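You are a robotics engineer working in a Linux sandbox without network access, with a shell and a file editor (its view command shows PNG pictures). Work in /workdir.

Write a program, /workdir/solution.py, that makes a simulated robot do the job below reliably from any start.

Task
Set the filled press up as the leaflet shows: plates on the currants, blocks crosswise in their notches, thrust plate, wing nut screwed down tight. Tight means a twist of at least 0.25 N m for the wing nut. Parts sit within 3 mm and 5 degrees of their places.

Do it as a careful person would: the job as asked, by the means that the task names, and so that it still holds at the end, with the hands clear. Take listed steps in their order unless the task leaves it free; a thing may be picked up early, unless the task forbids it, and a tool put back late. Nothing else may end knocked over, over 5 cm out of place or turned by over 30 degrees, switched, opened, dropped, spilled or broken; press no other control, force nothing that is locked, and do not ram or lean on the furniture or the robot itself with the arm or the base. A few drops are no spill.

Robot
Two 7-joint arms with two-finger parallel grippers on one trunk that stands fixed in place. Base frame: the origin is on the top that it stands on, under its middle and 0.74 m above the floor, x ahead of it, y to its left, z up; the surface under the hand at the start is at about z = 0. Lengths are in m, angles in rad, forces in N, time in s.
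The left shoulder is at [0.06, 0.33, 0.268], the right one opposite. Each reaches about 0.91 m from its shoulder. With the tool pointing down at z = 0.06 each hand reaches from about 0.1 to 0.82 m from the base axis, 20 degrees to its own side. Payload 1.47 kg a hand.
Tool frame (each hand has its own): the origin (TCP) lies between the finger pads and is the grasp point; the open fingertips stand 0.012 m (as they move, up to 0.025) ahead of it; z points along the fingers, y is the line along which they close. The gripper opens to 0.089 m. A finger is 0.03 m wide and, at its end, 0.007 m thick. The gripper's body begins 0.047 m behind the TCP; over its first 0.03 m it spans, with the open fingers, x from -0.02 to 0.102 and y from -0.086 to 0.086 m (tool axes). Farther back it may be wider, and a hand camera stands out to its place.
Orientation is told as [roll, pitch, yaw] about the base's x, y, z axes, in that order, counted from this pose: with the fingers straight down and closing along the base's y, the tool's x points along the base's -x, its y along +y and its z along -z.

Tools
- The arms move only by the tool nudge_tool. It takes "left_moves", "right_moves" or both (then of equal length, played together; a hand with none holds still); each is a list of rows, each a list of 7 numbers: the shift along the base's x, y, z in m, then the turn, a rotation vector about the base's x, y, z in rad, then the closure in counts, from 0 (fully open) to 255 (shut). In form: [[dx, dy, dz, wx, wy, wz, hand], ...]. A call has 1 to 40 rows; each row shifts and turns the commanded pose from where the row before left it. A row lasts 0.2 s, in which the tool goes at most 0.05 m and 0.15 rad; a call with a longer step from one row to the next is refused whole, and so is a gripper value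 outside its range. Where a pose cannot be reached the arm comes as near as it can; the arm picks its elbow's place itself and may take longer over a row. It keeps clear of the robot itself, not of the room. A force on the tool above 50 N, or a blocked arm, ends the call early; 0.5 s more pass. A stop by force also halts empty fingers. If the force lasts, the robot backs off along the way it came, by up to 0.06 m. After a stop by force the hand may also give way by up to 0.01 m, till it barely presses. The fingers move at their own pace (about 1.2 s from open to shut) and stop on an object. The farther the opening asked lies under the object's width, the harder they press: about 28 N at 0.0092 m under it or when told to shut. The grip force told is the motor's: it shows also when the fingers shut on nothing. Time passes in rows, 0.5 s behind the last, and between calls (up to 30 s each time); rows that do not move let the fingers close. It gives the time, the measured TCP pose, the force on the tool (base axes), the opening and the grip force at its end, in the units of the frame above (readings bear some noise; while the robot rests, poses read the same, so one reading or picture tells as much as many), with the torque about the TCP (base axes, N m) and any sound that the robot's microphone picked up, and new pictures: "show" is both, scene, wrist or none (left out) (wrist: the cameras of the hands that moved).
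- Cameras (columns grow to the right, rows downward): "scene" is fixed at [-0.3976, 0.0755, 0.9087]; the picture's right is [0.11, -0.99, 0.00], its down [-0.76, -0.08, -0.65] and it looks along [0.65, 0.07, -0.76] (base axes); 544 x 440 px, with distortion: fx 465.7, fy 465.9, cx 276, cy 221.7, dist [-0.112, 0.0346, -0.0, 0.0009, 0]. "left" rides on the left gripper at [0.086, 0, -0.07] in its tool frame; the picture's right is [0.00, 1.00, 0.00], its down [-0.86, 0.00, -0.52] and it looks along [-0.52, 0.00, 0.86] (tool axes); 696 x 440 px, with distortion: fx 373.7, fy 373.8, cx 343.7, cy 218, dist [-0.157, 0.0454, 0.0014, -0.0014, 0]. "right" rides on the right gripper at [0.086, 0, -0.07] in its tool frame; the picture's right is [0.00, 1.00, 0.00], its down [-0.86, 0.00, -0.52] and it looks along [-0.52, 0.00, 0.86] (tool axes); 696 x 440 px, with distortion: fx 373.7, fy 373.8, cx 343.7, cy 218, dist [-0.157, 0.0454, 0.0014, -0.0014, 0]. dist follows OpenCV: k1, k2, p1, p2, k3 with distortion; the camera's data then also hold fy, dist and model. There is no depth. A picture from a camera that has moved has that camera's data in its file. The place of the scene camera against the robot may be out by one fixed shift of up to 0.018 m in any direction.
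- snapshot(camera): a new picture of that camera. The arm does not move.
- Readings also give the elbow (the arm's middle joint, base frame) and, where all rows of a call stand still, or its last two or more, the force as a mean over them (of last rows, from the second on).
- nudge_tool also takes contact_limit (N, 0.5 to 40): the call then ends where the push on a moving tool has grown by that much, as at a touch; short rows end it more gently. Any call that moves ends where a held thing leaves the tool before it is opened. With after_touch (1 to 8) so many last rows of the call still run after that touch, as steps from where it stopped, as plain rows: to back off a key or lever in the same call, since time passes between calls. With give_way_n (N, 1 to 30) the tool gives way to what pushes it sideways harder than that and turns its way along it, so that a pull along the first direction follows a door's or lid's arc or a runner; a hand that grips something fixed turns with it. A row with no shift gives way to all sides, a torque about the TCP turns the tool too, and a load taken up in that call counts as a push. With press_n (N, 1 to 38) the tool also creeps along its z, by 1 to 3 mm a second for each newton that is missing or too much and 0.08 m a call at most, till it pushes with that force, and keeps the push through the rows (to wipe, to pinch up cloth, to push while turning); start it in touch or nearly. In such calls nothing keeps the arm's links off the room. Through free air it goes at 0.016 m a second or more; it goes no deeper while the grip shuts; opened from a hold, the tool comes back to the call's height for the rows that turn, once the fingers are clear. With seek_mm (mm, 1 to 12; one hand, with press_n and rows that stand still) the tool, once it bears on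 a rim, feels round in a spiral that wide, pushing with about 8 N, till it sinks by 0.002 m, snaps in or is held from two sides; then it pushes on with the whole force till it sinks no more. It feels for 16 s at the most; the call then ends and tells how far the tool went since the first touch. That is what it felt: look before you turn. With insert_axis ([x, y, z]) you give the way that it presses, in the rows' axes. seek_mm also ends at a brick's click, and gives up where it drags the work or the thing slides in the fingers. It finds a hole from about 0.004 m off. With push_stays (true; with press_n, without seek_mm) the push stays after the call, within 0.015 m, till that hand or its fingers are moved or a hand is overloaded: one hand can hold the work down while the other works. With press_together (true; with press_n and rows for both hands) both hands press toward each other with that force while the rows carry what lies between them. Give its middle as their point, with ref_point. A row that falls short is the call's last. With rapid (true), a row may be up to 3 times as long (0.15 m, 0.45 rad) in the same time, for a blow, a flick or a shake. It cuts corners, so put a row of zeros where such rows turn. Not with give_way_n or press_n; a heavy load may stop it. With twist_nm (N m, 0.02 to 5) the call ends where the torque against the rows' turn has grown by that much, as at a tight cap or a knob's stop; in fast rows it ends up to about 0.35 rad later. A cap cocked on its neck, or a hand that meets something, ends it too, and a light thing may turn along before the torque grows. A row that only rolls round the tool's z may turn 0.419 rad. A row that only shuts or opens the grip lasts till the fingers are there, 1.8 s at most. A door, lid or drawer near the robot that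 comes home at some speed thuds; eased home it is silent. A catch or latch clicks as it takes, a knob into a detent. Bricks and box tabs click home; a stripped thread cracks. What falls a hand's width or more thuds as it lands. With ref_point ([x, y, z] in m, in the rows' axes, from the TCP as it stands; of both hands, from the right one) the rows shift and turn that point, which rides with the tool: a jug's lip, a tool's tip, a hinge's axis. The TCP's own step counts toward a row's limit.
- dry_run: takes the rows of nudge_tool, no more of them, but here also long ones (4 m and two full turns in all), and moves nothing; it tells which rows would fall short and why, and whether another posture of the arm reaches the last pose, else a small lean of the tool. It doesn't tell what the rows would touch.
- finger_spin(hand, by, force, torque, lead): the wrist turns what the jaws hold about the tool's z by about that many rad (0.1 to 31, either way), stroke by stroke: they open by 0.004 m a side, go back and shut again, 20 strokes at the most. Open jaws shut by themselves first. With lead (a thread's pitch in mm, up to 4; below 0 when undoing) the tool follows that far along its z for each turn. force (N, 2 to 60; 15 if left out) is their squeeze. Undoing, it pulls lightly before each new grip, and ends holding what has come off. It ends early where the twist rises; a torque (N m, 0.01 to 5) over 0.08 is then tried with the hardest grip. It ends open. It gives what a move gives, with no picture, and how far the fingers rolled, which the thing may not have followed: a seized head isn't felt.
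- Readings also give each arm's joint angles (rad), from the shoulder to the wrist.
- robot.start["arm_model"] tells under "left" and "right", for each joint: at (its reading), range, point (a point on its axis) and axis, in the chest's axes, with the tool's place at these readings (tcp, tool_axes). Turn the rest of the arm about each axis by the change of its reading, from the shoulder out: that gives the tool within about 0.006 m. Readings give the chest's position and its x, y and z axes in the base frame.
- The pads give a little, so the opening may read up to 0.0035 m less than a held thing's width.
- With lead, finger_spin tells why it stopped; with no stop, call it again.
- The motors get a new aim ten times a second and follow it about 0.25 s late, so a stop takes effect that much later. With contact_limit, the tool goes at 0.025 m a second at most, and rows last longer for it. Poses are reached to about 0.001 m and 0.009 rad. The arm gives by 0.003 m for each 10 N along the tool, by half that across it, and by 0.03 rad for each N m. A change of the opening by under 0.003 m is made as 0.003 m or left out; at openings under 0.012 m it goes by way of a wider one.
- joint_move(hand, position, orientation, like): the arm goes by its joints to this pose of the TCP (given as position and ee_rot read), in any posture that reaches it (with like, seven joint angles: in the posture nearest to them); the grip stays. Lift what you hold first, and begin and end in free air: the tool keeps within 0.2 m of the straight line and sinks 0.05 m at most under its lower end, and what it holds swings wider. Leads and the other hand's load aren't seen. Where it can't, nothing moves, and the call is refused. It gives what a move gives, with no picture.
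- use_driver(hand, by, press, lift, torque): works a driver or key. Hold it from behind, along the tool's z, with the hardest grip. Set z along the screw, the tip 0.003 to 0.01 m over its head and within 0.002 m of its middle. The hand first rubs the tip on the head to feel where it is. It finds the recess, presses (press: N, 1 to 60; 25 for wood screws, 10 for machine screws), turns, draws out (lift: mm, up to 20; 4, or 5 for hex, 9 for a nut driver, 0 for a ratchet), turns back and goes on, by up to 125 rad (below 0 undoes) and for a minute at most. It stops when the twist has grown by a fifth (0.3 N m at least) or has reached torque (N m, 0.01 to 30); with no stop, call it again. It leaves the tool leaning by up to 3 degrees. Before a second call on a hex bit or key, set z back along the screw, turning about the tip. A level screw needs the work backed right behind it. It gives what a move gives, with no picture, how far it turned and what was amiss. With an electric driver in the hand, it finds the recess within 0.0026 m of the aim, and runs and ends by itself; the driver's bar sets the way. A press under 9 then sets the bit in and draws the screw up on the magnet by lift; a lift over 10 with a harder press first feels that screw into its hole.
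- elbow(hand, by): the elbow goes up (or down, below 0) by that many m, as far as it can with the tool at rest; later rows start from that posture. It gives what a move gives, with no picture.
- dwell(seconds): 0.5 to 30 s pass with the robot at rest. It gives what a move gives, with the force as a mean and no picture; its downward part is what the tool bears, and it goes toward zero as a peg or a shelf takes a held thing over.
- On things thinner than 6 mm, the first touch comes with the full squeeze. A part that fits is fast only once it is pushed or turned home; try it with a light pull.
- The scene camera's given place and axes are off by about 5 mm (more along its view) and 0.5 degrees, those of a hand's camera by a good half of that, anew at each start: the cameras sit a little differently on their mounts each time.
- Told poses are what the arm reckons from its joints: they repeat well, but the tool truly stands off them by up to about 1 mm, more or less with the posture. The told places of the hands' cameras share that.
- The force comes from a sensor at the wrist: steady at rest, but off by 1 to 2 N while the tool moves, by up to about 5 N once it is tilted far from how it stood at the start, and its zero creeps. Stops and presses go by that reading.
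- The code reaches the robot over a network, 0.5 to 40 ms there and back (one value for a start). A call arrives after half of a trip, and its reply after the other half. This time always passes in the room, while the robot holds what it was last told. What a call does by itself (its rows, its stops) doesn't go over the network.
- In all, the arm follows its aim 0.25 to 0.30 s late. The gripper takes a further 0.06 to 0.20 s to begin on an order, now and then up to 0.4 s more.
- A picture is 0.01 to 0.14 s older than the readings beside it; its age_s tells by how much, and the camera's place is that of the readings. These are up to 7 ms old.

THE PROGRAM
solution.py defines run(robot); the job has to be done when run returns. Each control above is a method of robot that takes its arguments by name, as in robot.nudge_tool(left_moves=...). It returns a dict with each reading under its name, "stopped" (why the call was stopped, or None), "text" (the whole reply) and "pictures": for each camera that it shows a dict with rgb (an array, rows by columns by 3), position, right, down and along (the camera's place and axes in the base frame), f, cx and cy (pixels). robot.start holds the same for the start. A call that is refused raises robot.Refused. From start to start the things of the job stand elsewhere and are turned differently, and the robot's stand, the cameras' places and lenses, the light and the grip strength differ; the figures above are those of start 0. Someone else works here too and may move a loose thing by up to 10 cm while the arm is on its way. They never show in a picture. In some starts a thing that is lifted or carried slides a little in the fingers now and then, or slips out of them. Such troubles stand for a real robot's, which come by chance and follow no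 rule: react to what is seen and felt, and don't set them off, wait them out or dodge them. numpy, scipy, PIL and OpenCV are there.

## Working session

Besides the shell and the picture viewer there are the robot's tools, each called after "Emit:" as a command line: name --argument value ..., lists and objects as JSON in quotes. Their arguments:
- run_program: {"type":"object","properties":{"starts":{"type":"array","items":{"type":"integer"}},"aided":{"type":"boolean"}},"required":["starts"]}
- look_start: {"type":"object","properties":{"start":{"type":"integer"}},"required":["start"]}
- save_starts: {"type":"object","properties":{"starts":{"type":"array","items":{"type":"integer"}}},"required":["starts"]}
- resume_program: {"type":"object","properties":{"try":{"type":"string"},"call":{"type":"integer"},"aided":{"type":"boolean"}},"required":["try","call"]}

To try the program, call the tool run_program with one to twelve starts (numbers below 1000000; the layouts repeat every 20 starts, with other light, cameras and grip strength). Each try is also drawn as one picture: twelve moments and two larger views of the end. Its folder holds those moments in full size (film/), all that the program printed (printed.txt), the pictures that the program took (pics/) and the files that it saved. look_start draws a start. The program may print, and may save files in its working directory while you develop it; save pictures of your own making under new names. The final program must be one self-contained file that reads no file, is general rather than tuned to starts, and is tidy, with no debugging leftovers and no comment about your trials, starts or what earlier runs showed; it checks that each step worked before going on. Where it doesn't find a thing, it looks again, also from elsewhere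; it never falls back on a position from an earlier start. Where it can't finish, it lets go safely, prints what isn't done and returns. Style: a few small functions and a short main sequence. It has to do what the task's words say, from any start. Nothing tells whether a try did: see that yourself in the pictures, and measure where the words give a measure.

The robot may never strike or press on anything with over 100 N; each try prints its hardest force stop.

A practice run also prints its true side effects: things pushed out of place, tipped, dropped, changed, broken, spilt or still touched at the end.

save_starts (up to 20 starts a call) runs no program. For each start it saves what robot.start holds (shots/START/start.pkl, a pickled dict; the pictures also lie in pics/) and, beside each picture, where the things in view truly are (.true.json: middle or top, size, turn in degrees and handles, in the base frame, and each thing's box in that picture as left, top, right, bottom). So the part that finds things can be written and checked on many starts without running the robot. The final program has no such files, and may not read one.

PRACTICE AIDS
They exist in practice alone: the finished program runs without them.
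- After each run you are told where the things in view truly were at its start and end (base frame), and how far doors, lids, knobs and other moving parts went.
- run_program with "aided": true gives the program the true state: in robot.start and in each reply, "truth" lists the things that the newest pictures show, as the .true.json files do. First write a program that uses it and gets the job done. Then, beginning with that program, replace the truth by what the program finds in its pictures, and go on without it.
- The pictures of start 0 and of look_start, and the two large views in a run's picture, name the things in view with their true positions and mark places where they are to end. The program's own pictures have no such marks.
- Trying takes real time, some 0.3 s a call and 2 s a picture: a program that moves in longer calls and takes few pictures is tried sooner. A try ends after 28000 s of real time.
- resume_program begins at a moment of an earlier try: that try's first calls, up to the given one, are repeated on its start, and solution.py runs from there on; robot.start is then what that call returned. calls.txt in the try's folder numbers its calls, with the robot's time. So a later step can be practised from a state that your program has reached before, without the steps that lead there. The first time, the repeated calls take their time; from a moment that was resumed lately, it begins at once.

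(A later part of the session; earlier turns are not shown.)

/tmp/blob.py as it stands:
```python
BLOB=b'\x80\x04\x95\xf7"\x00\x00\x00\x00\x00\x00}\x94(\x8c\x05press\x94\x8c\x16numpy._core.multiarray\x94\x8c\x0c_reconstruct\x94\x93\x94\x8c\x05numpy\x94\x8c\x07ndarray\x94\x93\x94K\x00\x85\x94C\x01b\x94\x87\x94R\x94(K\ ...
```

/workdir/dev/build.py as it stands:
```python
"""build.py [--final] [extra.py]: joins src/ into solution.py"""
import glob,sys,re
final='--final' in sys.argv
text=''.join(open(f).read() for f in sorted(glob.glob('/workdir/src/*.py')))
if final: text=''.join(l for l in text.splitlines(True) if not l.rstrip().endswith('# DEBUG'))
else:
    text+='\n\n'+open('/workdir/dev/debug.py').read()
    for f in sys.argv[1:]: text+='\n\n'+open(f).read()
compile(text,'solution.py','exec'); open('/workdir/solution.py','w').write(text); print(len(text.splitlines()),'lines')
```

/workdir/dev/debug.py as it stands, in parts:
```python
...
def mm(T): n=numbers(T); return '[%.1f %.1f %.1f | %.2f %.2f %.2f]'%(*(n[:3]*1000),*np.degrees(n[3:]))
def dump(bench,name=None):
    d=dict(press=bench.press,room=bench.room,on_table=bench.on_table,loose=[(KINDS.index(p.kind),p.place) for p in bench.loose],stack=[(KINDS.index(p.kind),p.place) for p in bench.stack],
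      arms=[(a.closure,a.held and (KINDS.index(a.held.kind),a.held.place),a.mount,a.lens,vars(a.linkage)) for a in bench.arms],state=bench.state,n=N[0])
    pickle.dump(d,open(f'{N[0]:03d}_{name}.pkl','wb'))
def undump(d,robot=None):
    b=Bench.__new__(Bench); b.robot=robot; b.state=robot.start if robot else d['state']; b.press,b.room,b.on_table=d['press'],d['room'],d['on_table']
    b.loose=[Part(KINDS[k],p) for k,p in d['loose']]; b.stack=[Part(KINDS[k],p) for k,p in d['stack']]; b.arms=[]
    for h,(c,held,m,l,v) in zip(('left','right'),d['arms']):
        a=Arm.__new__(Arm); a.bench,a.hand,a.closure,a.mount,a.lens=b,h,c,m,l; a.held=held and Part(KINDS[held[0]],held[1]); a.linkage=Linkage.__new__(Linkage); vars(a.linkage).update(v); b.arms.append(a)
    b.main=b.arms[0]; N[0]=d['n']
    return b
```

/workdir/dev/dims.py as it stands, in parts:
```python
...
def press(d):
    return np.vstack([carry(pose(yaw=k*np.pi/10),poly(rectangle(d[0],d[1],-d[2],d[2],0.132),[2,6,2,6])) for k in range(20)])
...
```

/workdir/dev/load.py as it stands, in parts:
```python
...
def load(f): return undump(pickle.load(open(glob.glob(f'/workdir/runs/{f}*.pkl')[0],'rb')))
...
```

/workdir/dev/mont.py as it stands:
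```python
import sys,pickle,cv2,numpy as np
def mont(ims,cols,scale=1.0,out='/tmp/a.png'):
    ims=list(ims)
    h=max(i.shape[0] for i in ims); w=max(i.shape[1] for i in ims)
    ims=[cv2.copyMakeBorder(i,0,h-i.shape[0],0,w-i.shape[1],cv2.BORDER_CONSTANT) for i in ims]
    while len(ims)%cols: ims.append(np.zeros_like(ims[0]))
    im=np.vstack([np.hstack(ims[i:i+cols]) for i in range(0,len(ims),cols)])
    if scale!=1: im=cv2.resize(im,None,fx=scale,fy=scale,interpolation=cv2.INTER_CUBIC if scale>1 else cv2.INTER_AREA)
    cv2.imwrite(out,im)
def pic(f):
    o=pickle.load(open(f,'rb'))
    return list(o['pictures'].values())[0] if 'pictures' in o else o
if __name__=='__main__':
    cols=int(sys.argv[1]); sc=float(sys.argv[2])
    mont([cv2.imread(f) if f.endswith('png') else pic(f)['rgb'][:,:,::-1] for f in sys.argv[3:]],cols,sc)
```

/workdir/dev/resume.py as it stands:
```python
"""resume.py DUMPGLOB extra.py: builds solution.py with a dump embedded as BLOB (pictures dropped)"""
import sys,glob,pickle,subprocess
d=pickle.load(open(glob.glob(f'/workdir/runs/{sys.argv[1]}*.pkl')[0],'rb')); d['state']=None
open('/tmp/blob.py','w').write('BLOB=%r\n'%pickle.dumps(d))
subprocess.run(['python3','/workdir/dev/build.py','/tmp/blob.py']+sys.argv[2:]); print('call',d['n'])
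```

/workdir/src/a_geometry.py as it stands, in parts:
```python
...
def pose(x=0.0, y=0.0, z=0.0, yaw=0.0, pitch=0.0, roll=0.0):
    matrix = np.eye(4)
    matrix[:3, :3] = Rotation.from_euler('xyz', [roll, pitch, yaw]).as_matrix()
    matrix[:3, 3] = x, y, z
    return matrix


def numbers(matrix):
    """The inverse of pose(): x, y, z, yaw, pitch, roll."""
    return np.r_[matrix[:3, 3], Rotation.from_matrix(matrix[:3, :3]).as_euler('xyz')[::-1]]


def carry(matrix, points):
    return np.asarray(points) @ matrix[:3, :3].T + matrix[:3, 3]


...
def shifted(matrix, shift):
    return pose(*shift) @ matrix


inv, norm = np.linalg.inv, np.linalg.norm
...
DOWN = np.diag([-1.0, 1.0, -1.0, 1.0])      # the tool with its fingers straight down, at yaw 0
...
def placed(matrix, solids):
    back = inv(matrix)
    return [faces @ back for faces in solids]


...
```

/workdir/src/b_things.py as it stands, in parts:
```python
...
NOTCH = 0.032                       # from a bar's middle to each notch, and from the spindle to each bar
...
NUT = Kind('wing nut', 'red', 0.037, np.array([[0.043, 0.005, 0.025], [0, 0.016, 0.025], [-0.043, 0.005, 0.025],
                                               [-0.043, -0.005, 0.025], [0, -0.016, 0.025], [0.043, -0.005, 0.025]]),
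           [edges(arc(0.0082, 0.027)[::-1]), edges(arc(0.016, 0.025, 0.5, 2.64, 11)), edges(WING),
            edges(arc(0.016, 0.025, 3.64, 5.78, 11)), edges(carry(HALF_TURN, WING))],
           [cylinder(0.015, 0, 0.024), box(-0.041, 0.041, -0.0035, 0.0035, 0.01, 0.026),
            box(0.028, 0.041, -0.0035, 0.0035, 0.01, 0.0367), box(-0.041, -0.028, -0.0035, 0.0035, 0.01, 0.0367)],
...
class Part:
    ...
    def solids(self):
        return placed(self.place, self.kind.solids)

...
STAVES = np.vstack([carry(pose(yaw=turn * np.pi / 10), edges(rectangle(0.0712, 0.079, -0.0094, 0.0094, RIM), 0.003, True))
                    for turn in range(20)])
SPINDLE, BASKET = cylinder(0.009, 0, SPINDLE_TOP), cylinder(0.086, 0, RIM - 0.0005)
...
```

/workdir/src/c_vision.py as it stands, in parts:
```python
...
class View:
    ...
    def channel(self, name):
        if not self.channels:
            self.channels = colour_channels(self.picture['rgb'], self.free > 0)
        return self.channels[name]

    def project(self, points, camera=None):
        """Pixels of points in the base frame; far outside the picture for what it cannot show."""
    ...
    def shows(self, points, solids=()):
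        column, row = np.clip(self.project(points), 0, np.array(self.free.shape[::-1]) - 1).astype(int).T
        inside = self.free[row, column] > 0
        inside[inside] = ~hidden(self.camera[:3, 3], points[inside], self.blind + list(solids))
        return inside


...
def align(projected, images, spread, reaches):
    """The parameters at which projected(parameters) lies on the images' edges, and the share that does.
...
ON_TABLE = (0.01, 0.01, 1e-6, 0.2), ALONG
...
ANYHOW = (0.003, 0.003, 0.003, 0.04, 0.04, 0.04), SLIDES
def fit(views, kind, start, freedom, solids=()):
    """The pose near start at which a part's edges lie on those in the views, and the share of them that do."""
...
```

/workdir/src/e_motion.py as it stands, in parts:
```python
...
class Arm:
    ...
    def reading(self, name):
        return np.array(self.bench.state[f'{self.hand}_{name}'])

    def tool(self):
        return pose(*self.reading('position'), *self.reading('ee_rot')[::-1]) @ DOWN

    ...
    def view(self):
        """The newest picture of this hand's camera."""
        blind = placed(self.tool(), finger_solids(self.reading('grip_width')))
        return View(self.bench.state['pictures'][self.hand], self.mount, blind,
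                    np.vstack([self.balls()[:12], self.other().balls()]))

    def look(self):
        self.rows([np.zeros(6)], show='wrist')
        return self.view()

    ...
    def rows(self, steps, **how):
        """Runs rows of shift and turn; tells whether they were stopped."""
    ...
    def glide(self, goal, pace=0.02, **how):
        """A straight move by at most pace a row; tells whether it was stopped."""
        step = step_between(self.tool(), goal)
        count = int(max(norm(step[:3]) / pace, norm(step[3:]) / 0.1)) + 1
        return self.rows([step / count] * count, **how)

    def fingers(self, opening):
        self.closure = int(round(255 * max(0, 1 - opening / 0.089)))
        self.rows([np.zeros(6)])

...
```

Emit:
resume_program --try "015_start2" --call 338

```text
start 2: the program ran to its end; ended at 712 s after 19 calls; force stops 0; side effects: none; picture: runs/016_start2/film.png
truly, at the start (base frame, m): pressing plate middle [0.431, 0.384, 0.016], turned 135.0 degrees; pressing plate middle [0.542, 0.452, 0.016], turned -14.0 degrees; press block middle [0.22, 0.17, 0.012], turned 129.0 degrees; press block middle [0.275, 0.353, 0.012], turned 64.0 degrees; press block middle [0.185, 0.062, 0.012], turned -55.0 degrees; press block middle [0.096, -0.129, 0.012], turned -5.0 degrees; press block middle [0.394, -0.088, 0.012], turned -57.0 degrees; press block middle [0.289, -0.14, 0.012], turned 119.0 degrees; thrust plate middle [0.737, 0.495, 0.009], turned -19.0 degrees; wing nut middle [0.629, 0.553, 0.018], turned -93.0 degrees; juice dish middle [0.417, 0.078, 0.013], turned -135.0 degrees
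truly, at the end (base frame, m): pressing plate middle [0.442, 0.195, 0.14], turned -135.0 degrees; pressing plate middle [0.394, 0.244, 0.14], turned 45.0 degrees; press block middle [0.441, 0.242, 0.186], turned -45.0 degrees; press block middle [0.44, 0.243, 0.158], turned 135.0 degrees; press block middle [0.441, 0.197, 0.172], turned 45.0 degrees; press block middle [0.395, 0.197, 0.186], turned -45.0 degrees; press block middle [0.396, 0.197, 0.158], turned -45.0 degrees; press block middle [0.396, 0.242, 0.172], turned -135.0 degrees; thrust plate middle [0.418, 0.219, 0.207], turned -62.0 degrees; wing nut middle [0.417, 0.219, 0.234], turned 24.0 degrees; juice dish middle [0.417, 0.078, 0.013], turned -135.0 degrees
grip [344] [0.1 -0.4 218.6 | 28.40 -0.17 0.11] [-2.6  0.6  1. ] [0.06 0.07 0.02] 1.445 0.032  []
   call 345 nudge_tool stopped: stopped in row 8 (left hand): the torque grew by the amount asked; the commanded pose is now the measured one
turn [345] [-0.4 0.3 218.3 | -24.71 0.11 0.06] [0.  0.1 1.1] [-0.01 -0.04 -0.25] 0.565 0.0307 stopped in row 8 (left hand): the torque grew by the amount asked; the commanded pose is now the measured one []
still [346] [-0.4 0.3 218.3 | -24.31 0.11 0.06] [-0.5  0.2  1. ] [ 0.01  0.09 -0.18] 0.572 0.0307  []
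more [347] [-0.4 0.4 218.3 | -25.91 0.11 0.11] [ 0.3 -0.7  0.2] [ 0.07 -0.02  0.31] 0.546 0.0307  []
more [348] [-0.5 0.4 218.3 | -27.92 0.11 0.11] [ 0.3 -0.6  0.3] [ 0.03 -0.03  0.33] 0.511 0.0307  []
more [349] [-0.5 0.6 218.2 | -30.27 0.11 0.11] [ 0.2 -0.6  0.2] [-0.01 -0.02  0.34] 0.473 0.0307  []
more [350] [-0.5 0.6 218.2 | -32.67 0.11 0.11] [ 0.1 -0.6  0.6] [0.04 0.03 0.37] 0.433 0.0307  []
more [351] [-0.5 0.8 218.2 | -34.96 0.11 0.11] [ 0.4 -0.3  0.2] [-0.01  0.02  0.43] 0.396 0.0307  []
more [352] [-0.6 0.9 218.2 | -37.08 0.11 0.11] [ 0.2 -0.5  0.3] [ 0.01 -0.01  0.49] 0.361 0.0312  []
more [353] [-0.3 0.7 218.2 | -39.26 0.17 0.11] [ 0.7 -0.5  0.3] [-0.04  0.04  0.44] 0.323 0.0312  []
more [354] [-0.3 0.7 218.2 | -41.67 0.11 0.11] [ 0.1 -0.5  0.3] [0.   0.   0.41] 0.283 0.0317  []
open [355] [-0.2 0.7 218.0 | -42.58 0.11 0.00] [ 0.2 -0.1  0.3] [0.   0.03 0.  ] 0.271 0.0499  []
```

```bash
cd /workdir && cat > /tmp/x.py <<'E'
D=pickle.loads(BLOB)
def run(robot):
    bench=undump(D,robot); arm=bench.main
    arm.held=None
    rep=lambda w:print(w,N,mm(inv(bench.press)@arm.tool()@DOWN),arm.reading('wrist_force'),arm.reading('torque'),arm.reading('joint angles')[6],arm.reading('grip_width'),(bench.state['stopped'] or '')[:60], [l for l in bench.state['text'].split('\n') if 'heard' in l])
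    arm.fingers(0.056)
    yaw=numbers(inv(bench.press)@arm.tool()@DOWN)[3]+np.pi
    grip=bench.press@pose(z=0.245,yaw=yaw)@DOWN
    for stroke in range(16):
        arm.glide(shifted(arm.tool(),[0,0,0.05]))
        arm.rows([[0,0,0,0,0,np.pi/8]]*8)
        arm.glide(shifted(grip,[0,0,0.05]))
        if arm.glide(grip,0.005,contact_limit=5): rep('blocked'); return
        s=arm.rows([[0,0,0,0,0,-(np.pi+0.6)/26]]*26,twist_nm=0.25); rep('turn') if stroke%3==0 or s else 0
        if s: break
        arm.rows([[0,0,0,0,0,0.3]]*2)
    dump(bench,'met')
    for k in range(14):
        s=arm.rows([[0,0,0,0,0,-0.025]]*2+[np.zeros(6)]*2); rep('more')
        if abs(arm.reading('torque')[2])>1.0: break
    arm.rows([[0,0,0,0,0,0.1]]*4); rep('back')
    arm.glide(shifted(arm.tool(),[0,0,0.08])); arm.look(); dump(bench,'done')
E
python3 dev/resume.py 013_start2/*turned /tmp/x.py
```

```text
963 lines
call 261
```

Emit:
resume_program --try "013_start2" --call 261

```text
start 2: the program ran to its end; ended at 709 s after 89 calls; force stops 0; side effects: none; picture: runs/017_start2/film.png
truly, at the start (base frame, m): pressing plate middle [0.431, 0.384, 0.016], turned 135.0 degrees; pressing plate middle [0.542, 0.452, 0.016], turned -14.0 degrees; press block middle [0.22, 0.17, 0.012], turned 129.0 degrees; press block middle [0.275, 0.353, 0.012], turned 64.0 degrees; press block middle [0.185, 0.062, 0.012], turned -55.0 degrees; press block middle [0.096, -0.129, 0.012], turned -5.0 degrees; press block middle [0.394, -0.088, 0.012], turned -57.0 degrees; press block middle [0.289, -0.14, 0.012], turned 119.0 degrees; thrust plate middle [0.737, 0.495, 0.009], turned -19.0 degrees; wing nut middle [0.629, 0.553, 0.018], turned -93.0 degrees; juice dish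 middle [0.417, 0.078, 0.013], turned -135.0 degrees
truly, at the end (base frame, m): pressing plate middle [0.443, 0.195, 0.14], turned -135.0 degrees; pressing plate middle [0.394, 0.244, 0.14], turned 45.0 degrees; press block middle [0.441, 0.242, 0.186], turned -45.0 degrees; press block middle [0.44, 0.243, 0.158], turned 135.0 degrees; press block middle [0.441, 0.197, 0.172], turned 45.0 degrees; press block middle [0.395, 0.196, 0.185], turned -45.0 degrees; press block middle [0.396, 0.197, 0.158], turned -45.0 degrees; press block middle [0.396, 0.242, 0.172], turned -135.0 degrees; thrust plate middle [0.418, 0.219, 0.206], turned -62.0 degrees; wing nut middle [0.417, 0.219, 0.234], turned -2.0 degrees; juice dish middle [0.417, 0.078, 0.013], turned -135.0 degrees
turn [267] [0.9 -0.3 244.3 | 175.25 -0.23 0.00] [-0.1  0.4  0.1] [ 0.01 -0.02  0.02] -2.014 0.0556  []
turn [285] [-0.1 0.2 245.0 | 176.06 -0.29 0.29] [-1.1  0.2  0.2] [0.01 0.   0.04] -2.018 0.0556  []
turn [303] [-0.1 -0.2 244.2 | 176.06 -0.11 0.52] [-1.1 -0.4  0.3] [ 0.01 -0.01  0.04] -2.049 0.0556  []
turn [321] [0.4 -0.4 244.6 | 175.83 -0.52 0.23] [-1.1 -0.4 -0.5] [0.   0.02 0.04] -2.063 0.0556  []
   call 333 nudge_tool stopped: stopped in row 13 (left hand): the torque grew by the amount asked; the commanded pose is now the measured one
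turn [333] [-0.4 0.2 243.9 | -64.31 -0.40 0.40] [ 0.  -0.1  0.2] [ 0.02 -0.02 -0.01] -0.075 0.0556 stopped in row 13 (left hand): the torque grew by the amount []
more [334] [-0.4 0.1 243.8 | -66.77 -0.40 0.40] [0.2 0.  0. ] [0.   0.03 0.  ] -0.115 0.0556  []
more [335] [-0.5 0.1 243.7 | -69.30 -0.40 0.40] [ 1.  -0.2  0. ] [-0.02  0.03  0.23] -0.159 0.0559  []
more [336] [-0.5 0.1 243.7 | -72.10 -0.40 0.40] [ 0.1 -0.1  0.1] [-0.01 -0.02  0.36] -0.206 0.0559  []
more [337] [-0.6 0.2 243.7 | -74.91 -0.29 0.40] [ 0.2 -0.1  0.1] [-0.03  0.    0.41] -0.251 0.0559  []
more [338] [-0.6 0.2 243.7 | -77.60 -0.40 0.40] [ 0.  -0.3  0.2] [-0.01  0.01  0.45] -0.297 0.0559  []
more [339] [-0.6 0.3 243.6 | -80.58 -0.40 0.40] [ 0.  -0.6  0.1] [-0.04 -0.02  0.51] -0.347 0.0564  []
more [340] [-0.6 0.3 243.6 | -82.99 -0.40 0.40] [-0.2 -0.5  0.2] [-0.01 -0.04  0.55] -0.387 0.0564  []
more [341] [-0.5 0.4 243.6 | -85.80 -0.29 0.40] [ 0.1 -0.5  0.2] [ 0.01 -0.02  0.63] -0.435 0.0564  []
more [342] [-0.4 0.5 243.6 | -88.66 -0.29 0.40] [ 0.1 -0.5  0.2] [-0.01 -0.01  0.63] -0.483 0.0564  []
more [343] [-0.5 0.6 243.6 | -91.41 -0.29 0.40] [ 0.2 -0.7  0.3] [-0.02  0.03  0.69] -0.527 0.0564  []
more [344] [-0.5 0.6 243.5 | -94.28 -0.34 0.52] [ 3.1 -2.4 -0.9] [0.01 0.03 0.8 ] -0.578 0.0567  []
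more [345] [-0.4 0.6 243.5 | -96.85 -0.29 0.52] [ 3.3 -2.6 -1.1] [0.01 0.09 0.85] -0.62 0.0567  []
more [346] [-0.3 0.6 243.5 | -99.66 -0.29 0.52] [ 3.1 -2.4 -0.9] [0.02 0.05 0.95] -0.667 0.0567  []
more [347] [-0.3 0.6 243.5 | -102.18 -0.29 0.52] [ 2.9 -2.5 -1. ] [0.03 0.01 1.03] -0.707 0.0567  []
back [348] [-0.3 0.3 244.3 | -81.38 -0.40 0.52] [0.  0.2 0. ] [-0.03 -0.01  0.  ] -0.361 0.0556  []
```

```bash
cd /workdir && ls runs/017_start2/film; python3 - <<'E'
exec(open('/workdir/dev/load.py').read())
b=load('017_start2/*done'); v=b.main.view()
im=cv2.imread('/workdir/runs/017_start2/film.png')
cv2.imwrite('/tmp/a.png',np.hstack([im[600:1000,640:1280],v.picture['rgb'][:400,:,::-1]]))
E
```

```text
00_521s.png
01_550s.png
02_550s.png
03_579s.png
04_579s.png
05_611s.png
06_611s.png
07_647s.png
08_647s.png
09_683s.png
10_683s.png
11_709s.png
```

View /tmp/a.png

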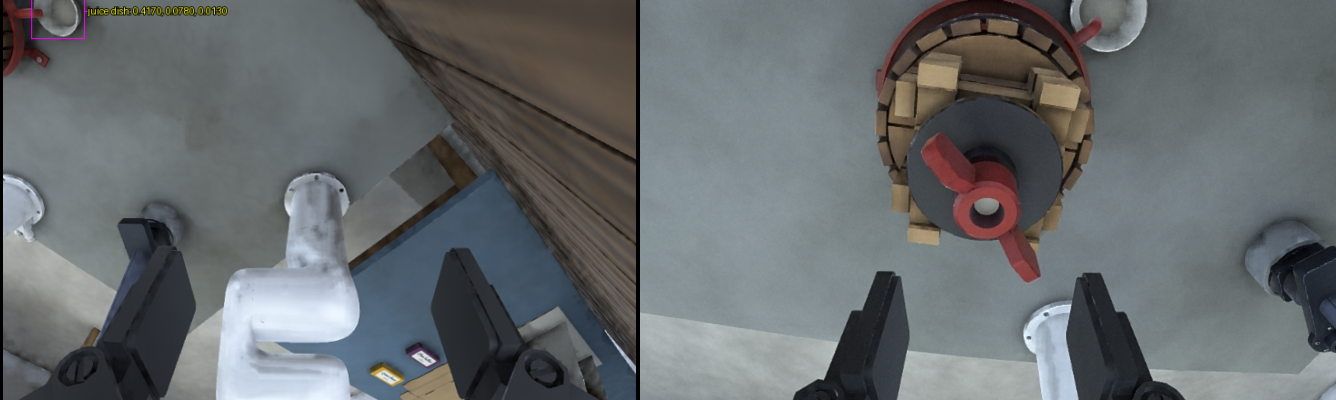

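```bash
cd /workdir && cat > /tmp/t1.py <<'E'
exec(open('/workdir/dev/load.py').read())
def staves(v,b,extra):
    P=b.press; pairs=STAVES[v.shows(carry(P,STAVES[:,0]),placed(P,[SPINDLE])+[f for p in b.stack for f in p.solids()]+extra)]
    val,s=align(lambda x:[v.project(carry(P@pose(x[0],x[1],x[3],x[2]),pairs))],[v.channel('wood edge')],[0.003,0.003,0.02,ZS],(7,5,3,2,2))
    return P@pose(val[0],val[1],val[3],val[2]),s,len(pairs)
for r in ('012_start2','012_start13'):
  fs=sorted(glob.glob(f'runs/{r}/*.pkl'))
  for i,f in enumerate(fs):
    if 'placed' not in f: continue
    out=f[-14:-11]
    for g in (fs[i-2],fs[i-1],f):
        b=undump(pickle.load(open(g,'rb'))); a=b.main; v=a.view()
        part=Part(a.held.kind,v.told@inv(a.lens)@a.held.place) if a.held else b.stack[-1]
        ZS=1e-6; P,s,n=staves(v,b,part.solids())
        ZS=0.003; P2,s2,n=staves(v,b,part.solids())
        rel=inv(P)@part.place; k=np.round(numbers(rel)[3]/(np.pi/2))*np.pi/2
        c=rel[:3,3]; nom=np.round(c[:2]/NOTCH)*NOTCH
        e=P[:2,:2]@(c[:2]-nom)
        out+=' | st %5.1f %5.1f z%4.1f %.2f/%.2f e %5.1f %5.1f'%(*((P-b.press)[:2,3]*1e3),P2[2,3]*1e3,s,s2,*(e*1e3))
    print(out,'yaw %.0f'%np.degrees(numbers(a.tool()@DOWN)[3]))
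E
python3 /tmp/t1.py
```

```text
044 | st  -0.3  -0.1 z 0.1 0.83/0.83 e  10.1  -8.5 | st   0.2  -0.8 z 0.7 0.55/0.84 e   0.3   0.9 | st   0.3  -0.0 z 0.6 0.88/0.90 e   0.6   0.7 yaw -135
066 | st  -0.2  -1.4 z 0.4 0.83/0.82 e  -7.5   9.4 | st  -0.5  -0.6 z 0.6 0.60/0.80 e   1.6   0.9 | st  -0.1  -0.3 z 0.4 0.88/0.86 e   1.2   1.2 yaw -135
088 | st  -0.6  -0.3 z 0.7 0.60/0.74 e   0.8  -1.4 | st  -0.3  -0.4 z 0.5 0.58/0.79 e   0.8  -0.5 | st  -0.2   0.2 z 0.8 0.76/0.73 e   1.0   0.0 yaw 135
110 | st  -0.2  -0.6 z 0.9 0.68/0.78 e   0.8   0.1 | st  -0.2  -0.8 z 0.5 0.68/0.77 e   1.2   0.7 | st   0.0  -0.4 z 0.8 0.72/0.74 e   1.3   0.4 yaw 135
132 | st  -0.4  -0.6 z 0.9 0.67/0.75 e   1.3   0.7 | st  -0.3  -0.7 z 0.7 0.63/0.77 e   1.3   0.6 | st  -0.0  -0.1 z 0.4 0.76/0.79 e   1.2   0.8 yaw -135
153 | st   0.2  -0.6 z-0.5 0.78/0.85 e   1.2  -0.2 | st   0.3  -0.6 z 0.4 0.84/0.86 e   0.6   0.9 | st   0.4  -0.1 z 0.9 0.77/0.81 e   0.8   1.0 yaw -135
175 | st  -0.2  -0.7 z 1.0 0.63/0.76 e   0.8  -0.4 | st  -0.1  -0.6 z 0.7 0.62/0.77 e   1.2  -0.1 | st   0.1  -0.3 z 0.8 0.76/0.80 e   1.5  -0.2 yaw 135
218 | st  -0.4   0.0 z 0.2 0.80/0.82 e   1.1  -0.7 | st  -0.4   0.1 z 0.4 0.81/0.84 e   1.2  -0.9 | st  -0.3   0.2 z 0.8 0.79/0.78 e   1.1  -0.6 yaw 135
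241 | st   0.0  -0.3 z 0.7 0.81/0.81 e  -0.3  -0.8 | st  -0.3  -0.3 z 0.6 0.80/0.82 e   1.2  -0.1 | st   0.4  -0.1 z 1.0 0.86/0.87 e   1.2  -0.4 yaw 107
043 | st  -0.3  -0.2 z 0.3 0.82/0.78 e   7.8  -8.5 | st   0.5  -0.7 z 0.3 0.69/0.74 e  -0.2   0.8 | st   0.2  -0.3 z 0.4 0.94/0.92 e   0.1   0.8 yaw -135
066 | st   0.4  -1.5 z 0.4 0.82/0.82 e  -9.4   9.3 | st   0.3  -1.2 z 0.5 0.55/0.73 e  -1.1   0.7 | st   0.1  -0.5 z 0.4 0.82/0.84 e  -1.3   0.1 yaw -135
088 | st  -0.6  -0.8 z 0.2 0.68/0.68 e  -0.5   0.9 | st  -0.3  -0.8 z 0.3 0.66/0.66 e  -0.6   0.8 | st  -0.5  -0.7 z 0.5 0.66/0.73 e  -0.4   0.6 yaw 135
110 | st  -0.3  -1.1 z 0.7 0.58/0.62 e  -0.3   0.6 | st  -0.6  -1.0 z 0.4 0.67/0.71 e  -0.3   0.7 | st  -0.3  -0.6 z 0.8 0.66/0.73 e  -0.1   0.1 yaw 135
131 | st  -0.7  -0.1 z 0.6 0.72/0.84 e  -0.1   0.1 | st  -0.6  -0.0 z 0.7 0.67/0.79 e   0.9   0.3 | st  -0.3   0.0 z 0.9 0.76/0.76 e   0.2   0.2 yaw 45
```

```bash
cd /workdir && cat > /tmp/t1.py <<'E'
exec(open('/workdir/dev/load.py').read())
for r in ('012_start2','012_start13'):
  fs=sorted(glob.glob(f'runs/{r}/*.pkl'))
  for f in fs[1:40:4]:
    b=undump(pickle.load(open(f,'rb'))); a=b.main; v=a.view()
    print(f[-14:],mm(inv(a.tool())@v.told@inv(a.lens)),mm(inv(a.tool())@v.told))
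E
python3 /tmp/t1.py
```

```text
/026_hover.pkl [1.1 0.1 0.1 | 0.05 -0.08 0.05] [86.9 0.1 -69.3 | 90.11 -0.06 -31.17]
2/037_held.pkl [0.6 0.6 -0.2 | -0.05 -0.01 -0.06] [86.3 0.3 -69.7 | 90.02 0.05 -31.10]
2/051_grip.pkl [1.3 0.3 -0.2 | -0.10 -0.05 0.05] [87.0 0.0 -69.7 | 89.97 -0.06 -31.14]
2/062_held.pkl [0.9 0.6 -0.4 | -0.09 -0.03 -0.03] [86.7 0.3 -69.8 | 89.97 0.03 -31.13]
2/076_held.pkl [0.4 -0.3 -0.1 | -0.04 -0.11 -0.02] [86.2 -0.5 -69.5 | 90.03 0.01 -31.20]
088_placed.pkl [1.2 -0.3 -0.3 | -0.03 -0.09 -0.01] [87.0 -0.5 -69.6 | 90.03 0.00 -31.18]
2/101_held.pkl [1.1 -0.0 0.0 | -0.03 -0.05 -0.01] [86.8 -0.2 -69.4 | 90.04 -0.00 -31.14]
/114_hover.pkl [0.8 -0.1 0.2 | -0.05 -0.05 -0.02] [86.5 -0.3 -69.3 | 90.01 0.01 -31.14]
2/125_held.pkl [0.7 0.8 -0.1 | -0.02 -0.03 -0.07] [86.4 0.5 -69.5 | 90.04 0.06 -31.12]
2/139_grip.pkl [0.8 -0.1 -0.2 | -0.01 -0.03 0.08] [86.6 -0.2 -69.7 | 90.06 -0.09 -31.12]
/025_hover.pkl [-0.6 -0.3 0.1 | 0.03 0.21 0.07] [85.9 -0.3 -69.6 | 90.04 -0.07 -31.03]
3/036_held.pkl [-0.6 -0.2 -0.0 | -0.04 0.18 0.05] [86.1 -0.3 -69.7 | 89.97 -0.05 -31.06]
3/051_grip.pkl [-0.1 0.3 -0.0 | 0.01 0.04 -0.02] [86.7 0.2 -69.5 | 90.02 0.02 -31.20]
3/062_held.pkl [-0.7 -0.2 0.2 | 0.09 0.21 -0.03] [85.8 -0.2 -69.5 | 90.11 0.03 -31.02]
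3/077_held.pkl [-1.0 -0.1 -0.1 | 0.02 0.12 0.07] [85.7 -0.2 -69.7 | 90.03 -0.06 -31.12]
088_placed.pkl [-0.6 0.8 0.2 | -0.00 0.07 0.06] [86.2 0.7 -69.4 | 90.01 -0.06 -31.16]
3/101_held.pkl [-1.1 0.4 0.2 | 0.04 0.12 0.00] [85.6 0.3 -69.4 | 90.06 -0.00 -31.12]
/114_hover.pkl [-0.2 0.6 -0.1 | -0.00 0.03 -0.01] [86.6 0.5 -69.6 | 90.01 0.01 -31.21]
3/124_held.pkl [-0.2 0.6 -0.0 | 0.00 0.04 -0.03] [86.6 0.4 -69.5 | 90.02 0.03 -31.20]
3/138_grip.pkl [-0.1 0.8 -0.2 | 0.06 0.01 -0.01] [86.7 0.7 -69.6 | 90.07 0.01 -31.23]
```

```bash
cd /workdir && cat > /tmp/t1.py <<'E'
exec(open('/workdir/dev/load.py').read())
def staves(v,b,extra):
    P=b.press; pairs=STAVES[v.shows(carry(P,STAVES[:,0]),placed(P,[SPINDLE])+[f for p in b.stack for f in p.solids()]+extra)]
    val,s=align(lambda x:[v.project(carry(P@pose(x[0],x[1],x[3],x[2]),pairs))],[v.channel('wood edge')],[0.003,0.003,0.02,0.003],(7,5,3,2,2))
    return P@pose(val[0],val[1],val[3],val[2]),s,len(pairs)
for r in ('012_start2','012_start13'):
  fs=sorted(glob.glob(f'runs/{r}/*.pkl'))
  Bs=[undump(pickle.load(open(f,'rb'))) for f in fs]
  L=np.array([numbers(inv(b.main.lens)@inv(b.main.tool())@b.main.view().told) for b in Bs]); lens=Bs[0].main.lens@pose(*L.mean(0))
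  print('lens',mm(lens),'std',L.std(0)*1e3)
  A=[];B=[]
  for i,f in enumerate(fs):
    if 'placed' not in f: continue
    for b in Bs[i-2:i+1]:
        a=b.main; v=a.view()
        part=Part(a.held.kind,v.told@inv(a.lens)@a.held.place) if a.held else b.stack[-1]
        A.append(numbers(staves(v,b,part.solids())[0]))
        v.camera=a.tool()@lens@a.mount
        B.append(numbers(staves(v,b,part.solids())[0]))
  print(np.std(A,0)[:4]*1e3,np.std(B,0)[:4]*1e3)
E
python3 /tmp/t1.py
```

```text
lens [86.6 0.0 -69.4 | 90.04 0.00 -31.14] std [0.3564 0.3174 0.2311 0.6209 0.6549 0.5954]
[0.2676 0.2938 0.3093 1.2107] [0.2607 0.3223 0.332  1.4361]
lens [86.2 0.2 -69.5 | 90.05 -0.02 -31.14] std [0.4152 0.3584 0.2838 0.6983 0.7196 1.2097]
[0.3859 0.3328 0.1915 1.1633] [0.4987 0.3558 0.2804 3.8661]
```

```bash
cd /workdir && cat > /tmp/t1.py <<'E'
exec(open('/workdir/dev/load.py').read())
ims=[]
prof=[(0.012,0.003),(0.030,0.010),(0.0435,0.024),(0.042,0.037),(0.029,0.037),(0.012,0.022)]
def draw(v,pl,r=75):
    c=v.project(carry(pl,[0,0,0.018])).astype(int); x0,y0=max(c[0]-r,0),max(min(c[1]-r,440-2*r),0); k=520/(2*r)
    im=cv2.resize(v.picture['rgb'][y0:y0+2*r,x0:x0+2*r,::-1],(520,520),interpolation=cv2.INTER_CUBIC); im=np.clip(im*1.6,0,255).astype(np.uint8)
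    eye=carry(inv(pl),v.camera[:3,3]); sy=np.sign(eye[1])
    for sx in (1,-1):
        P=v.project(carry(pl,[[sx*x,sy*0.004,z] for x,z in prof]))
        for q in P: cv2.circle(im,tuple(((q-[x0,y0]+0.5)*k).round().astype(int)),2,(0,255,0),-1)
    return im
b=load('012_start2/222'); v=b.main.view(); pl,s=fit([v],NUT,pose(0.6304,0.5518,0,np.radians(87)),ON_TABLE); ims.append(draw(v,pl))
b=load('017_start2/*done'); v=b.main.view(); pl,s=fit([v],NUT,b.press@pose(z=0.216,yaw=np.radians(133)),ANYHOW); ims.append(draw(v,pl,100)); print(s,mm(inv(b.press)@pl))
b=load('012_start2/048'); v=b.main.view(); pl,s=fit([v],NUT,pose(0.6304,0.5518,0,np.radians(87)),ON_TABLE); ims.append(draw(v,pl)); print(s)
cv2.imwrite('/tmp/a.png',np.hstack(ims))
E
python3 /tmp/t1.py
```

```text
0.9047619047619048 [0.0 0.5 215.1 | 133.01 0.04 0.51]
0.8333333333333334
```

View /tmp/a.png

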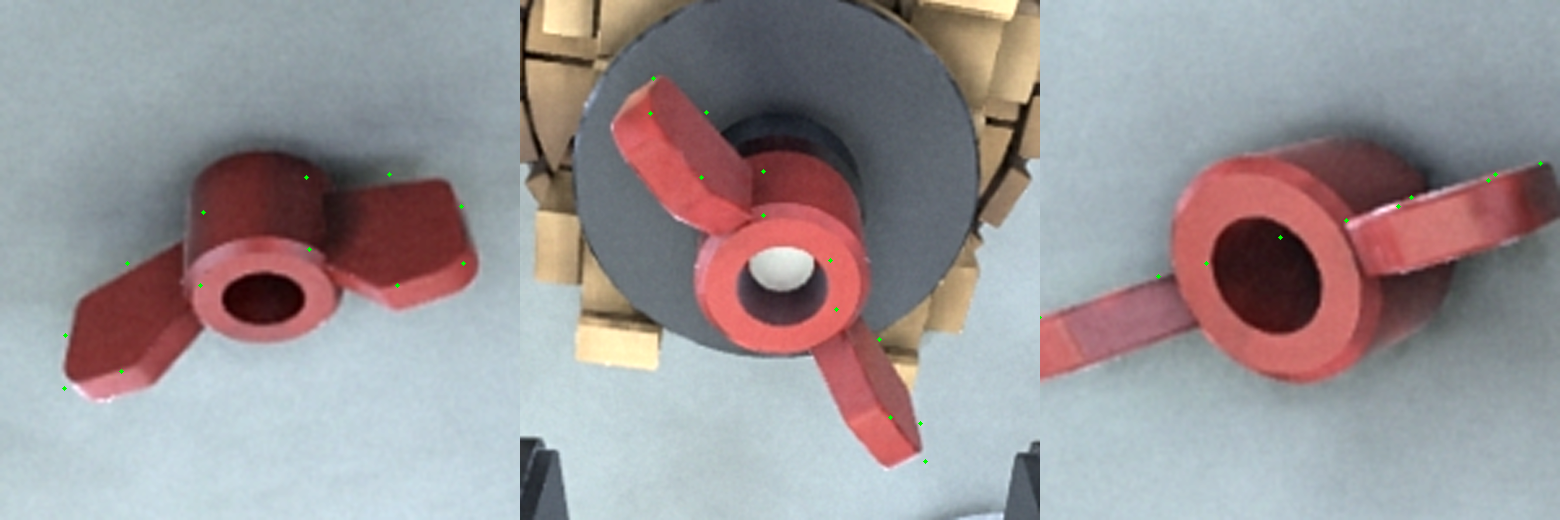

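```bash
cd /workdir && cat > /tmp/t1.py <<'E'
exec(open('/workdir/dev/load.py').read())
b=load('012_start2/222'); v=b.main.view(); pl,s=fit([v],NUT,pose(0.6304,0.5518,0,np.radians(87)),ON_TABLE)
r=75;c=v.project(carry(pl,[0,0,0.018])).astype(int); x0,y0=max(c[0]-r,0),max(min(c[1]-r,440-2*r),0); k=520/(2*r)
p=v.picture; C=inv(pl)@v.camera; sy=np.sign(C[1,3])
for q in [(326,192),(385,184),(445,180),(460,215),(476,258),(466,268),(398,287),(330,266),(183,245),(80,298),(66,368),(74,380),(124,372),(188,300)]:
    uv=np.array(q)/k-0.5+[x0,y0]
    n=cv2.undistortPoints(uv.reshape(1,1,2),np.array([[p['f'],0,p['cx']],[0,p['fy'],p['cy']],[0,0,1]]),p['dist']).reshape(2)
    d=C[:3,:3]@np.r_[n,1]; t=(sy*0.004-C[1,3])/d[1]; print(q,((C[:3,3]+t*d)*1e3).round(1))
E
python3 /tmp/t1.py
```

```text
(326, 192) [-16.3  -4.    9. ]
(385, 184) [-28.9  -4.   12.2]
(445, 180) [-41.2  -4.   16.5]
(460, 215) [-42.9  -4.   26. ]
(476, 258) [-44.5  -4.   36.9]
(466, 268) [-42.4  -4.   38.3]
(398, 287) [-29.2  -4.   37.6]
(330, 266) [-16.1  -4.   27.7]
(183, 245) [16.4 -4.  10.1]
(80, 298) [40.8 -4.  15.4]
(66, 368) [42.1 -4.  32.4]
(74, 380) [39.8 -4.  35.9]
(124, 372) [28.3 -4.  37.5]
(188, 300) [14.7 -4.  24.8]
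```

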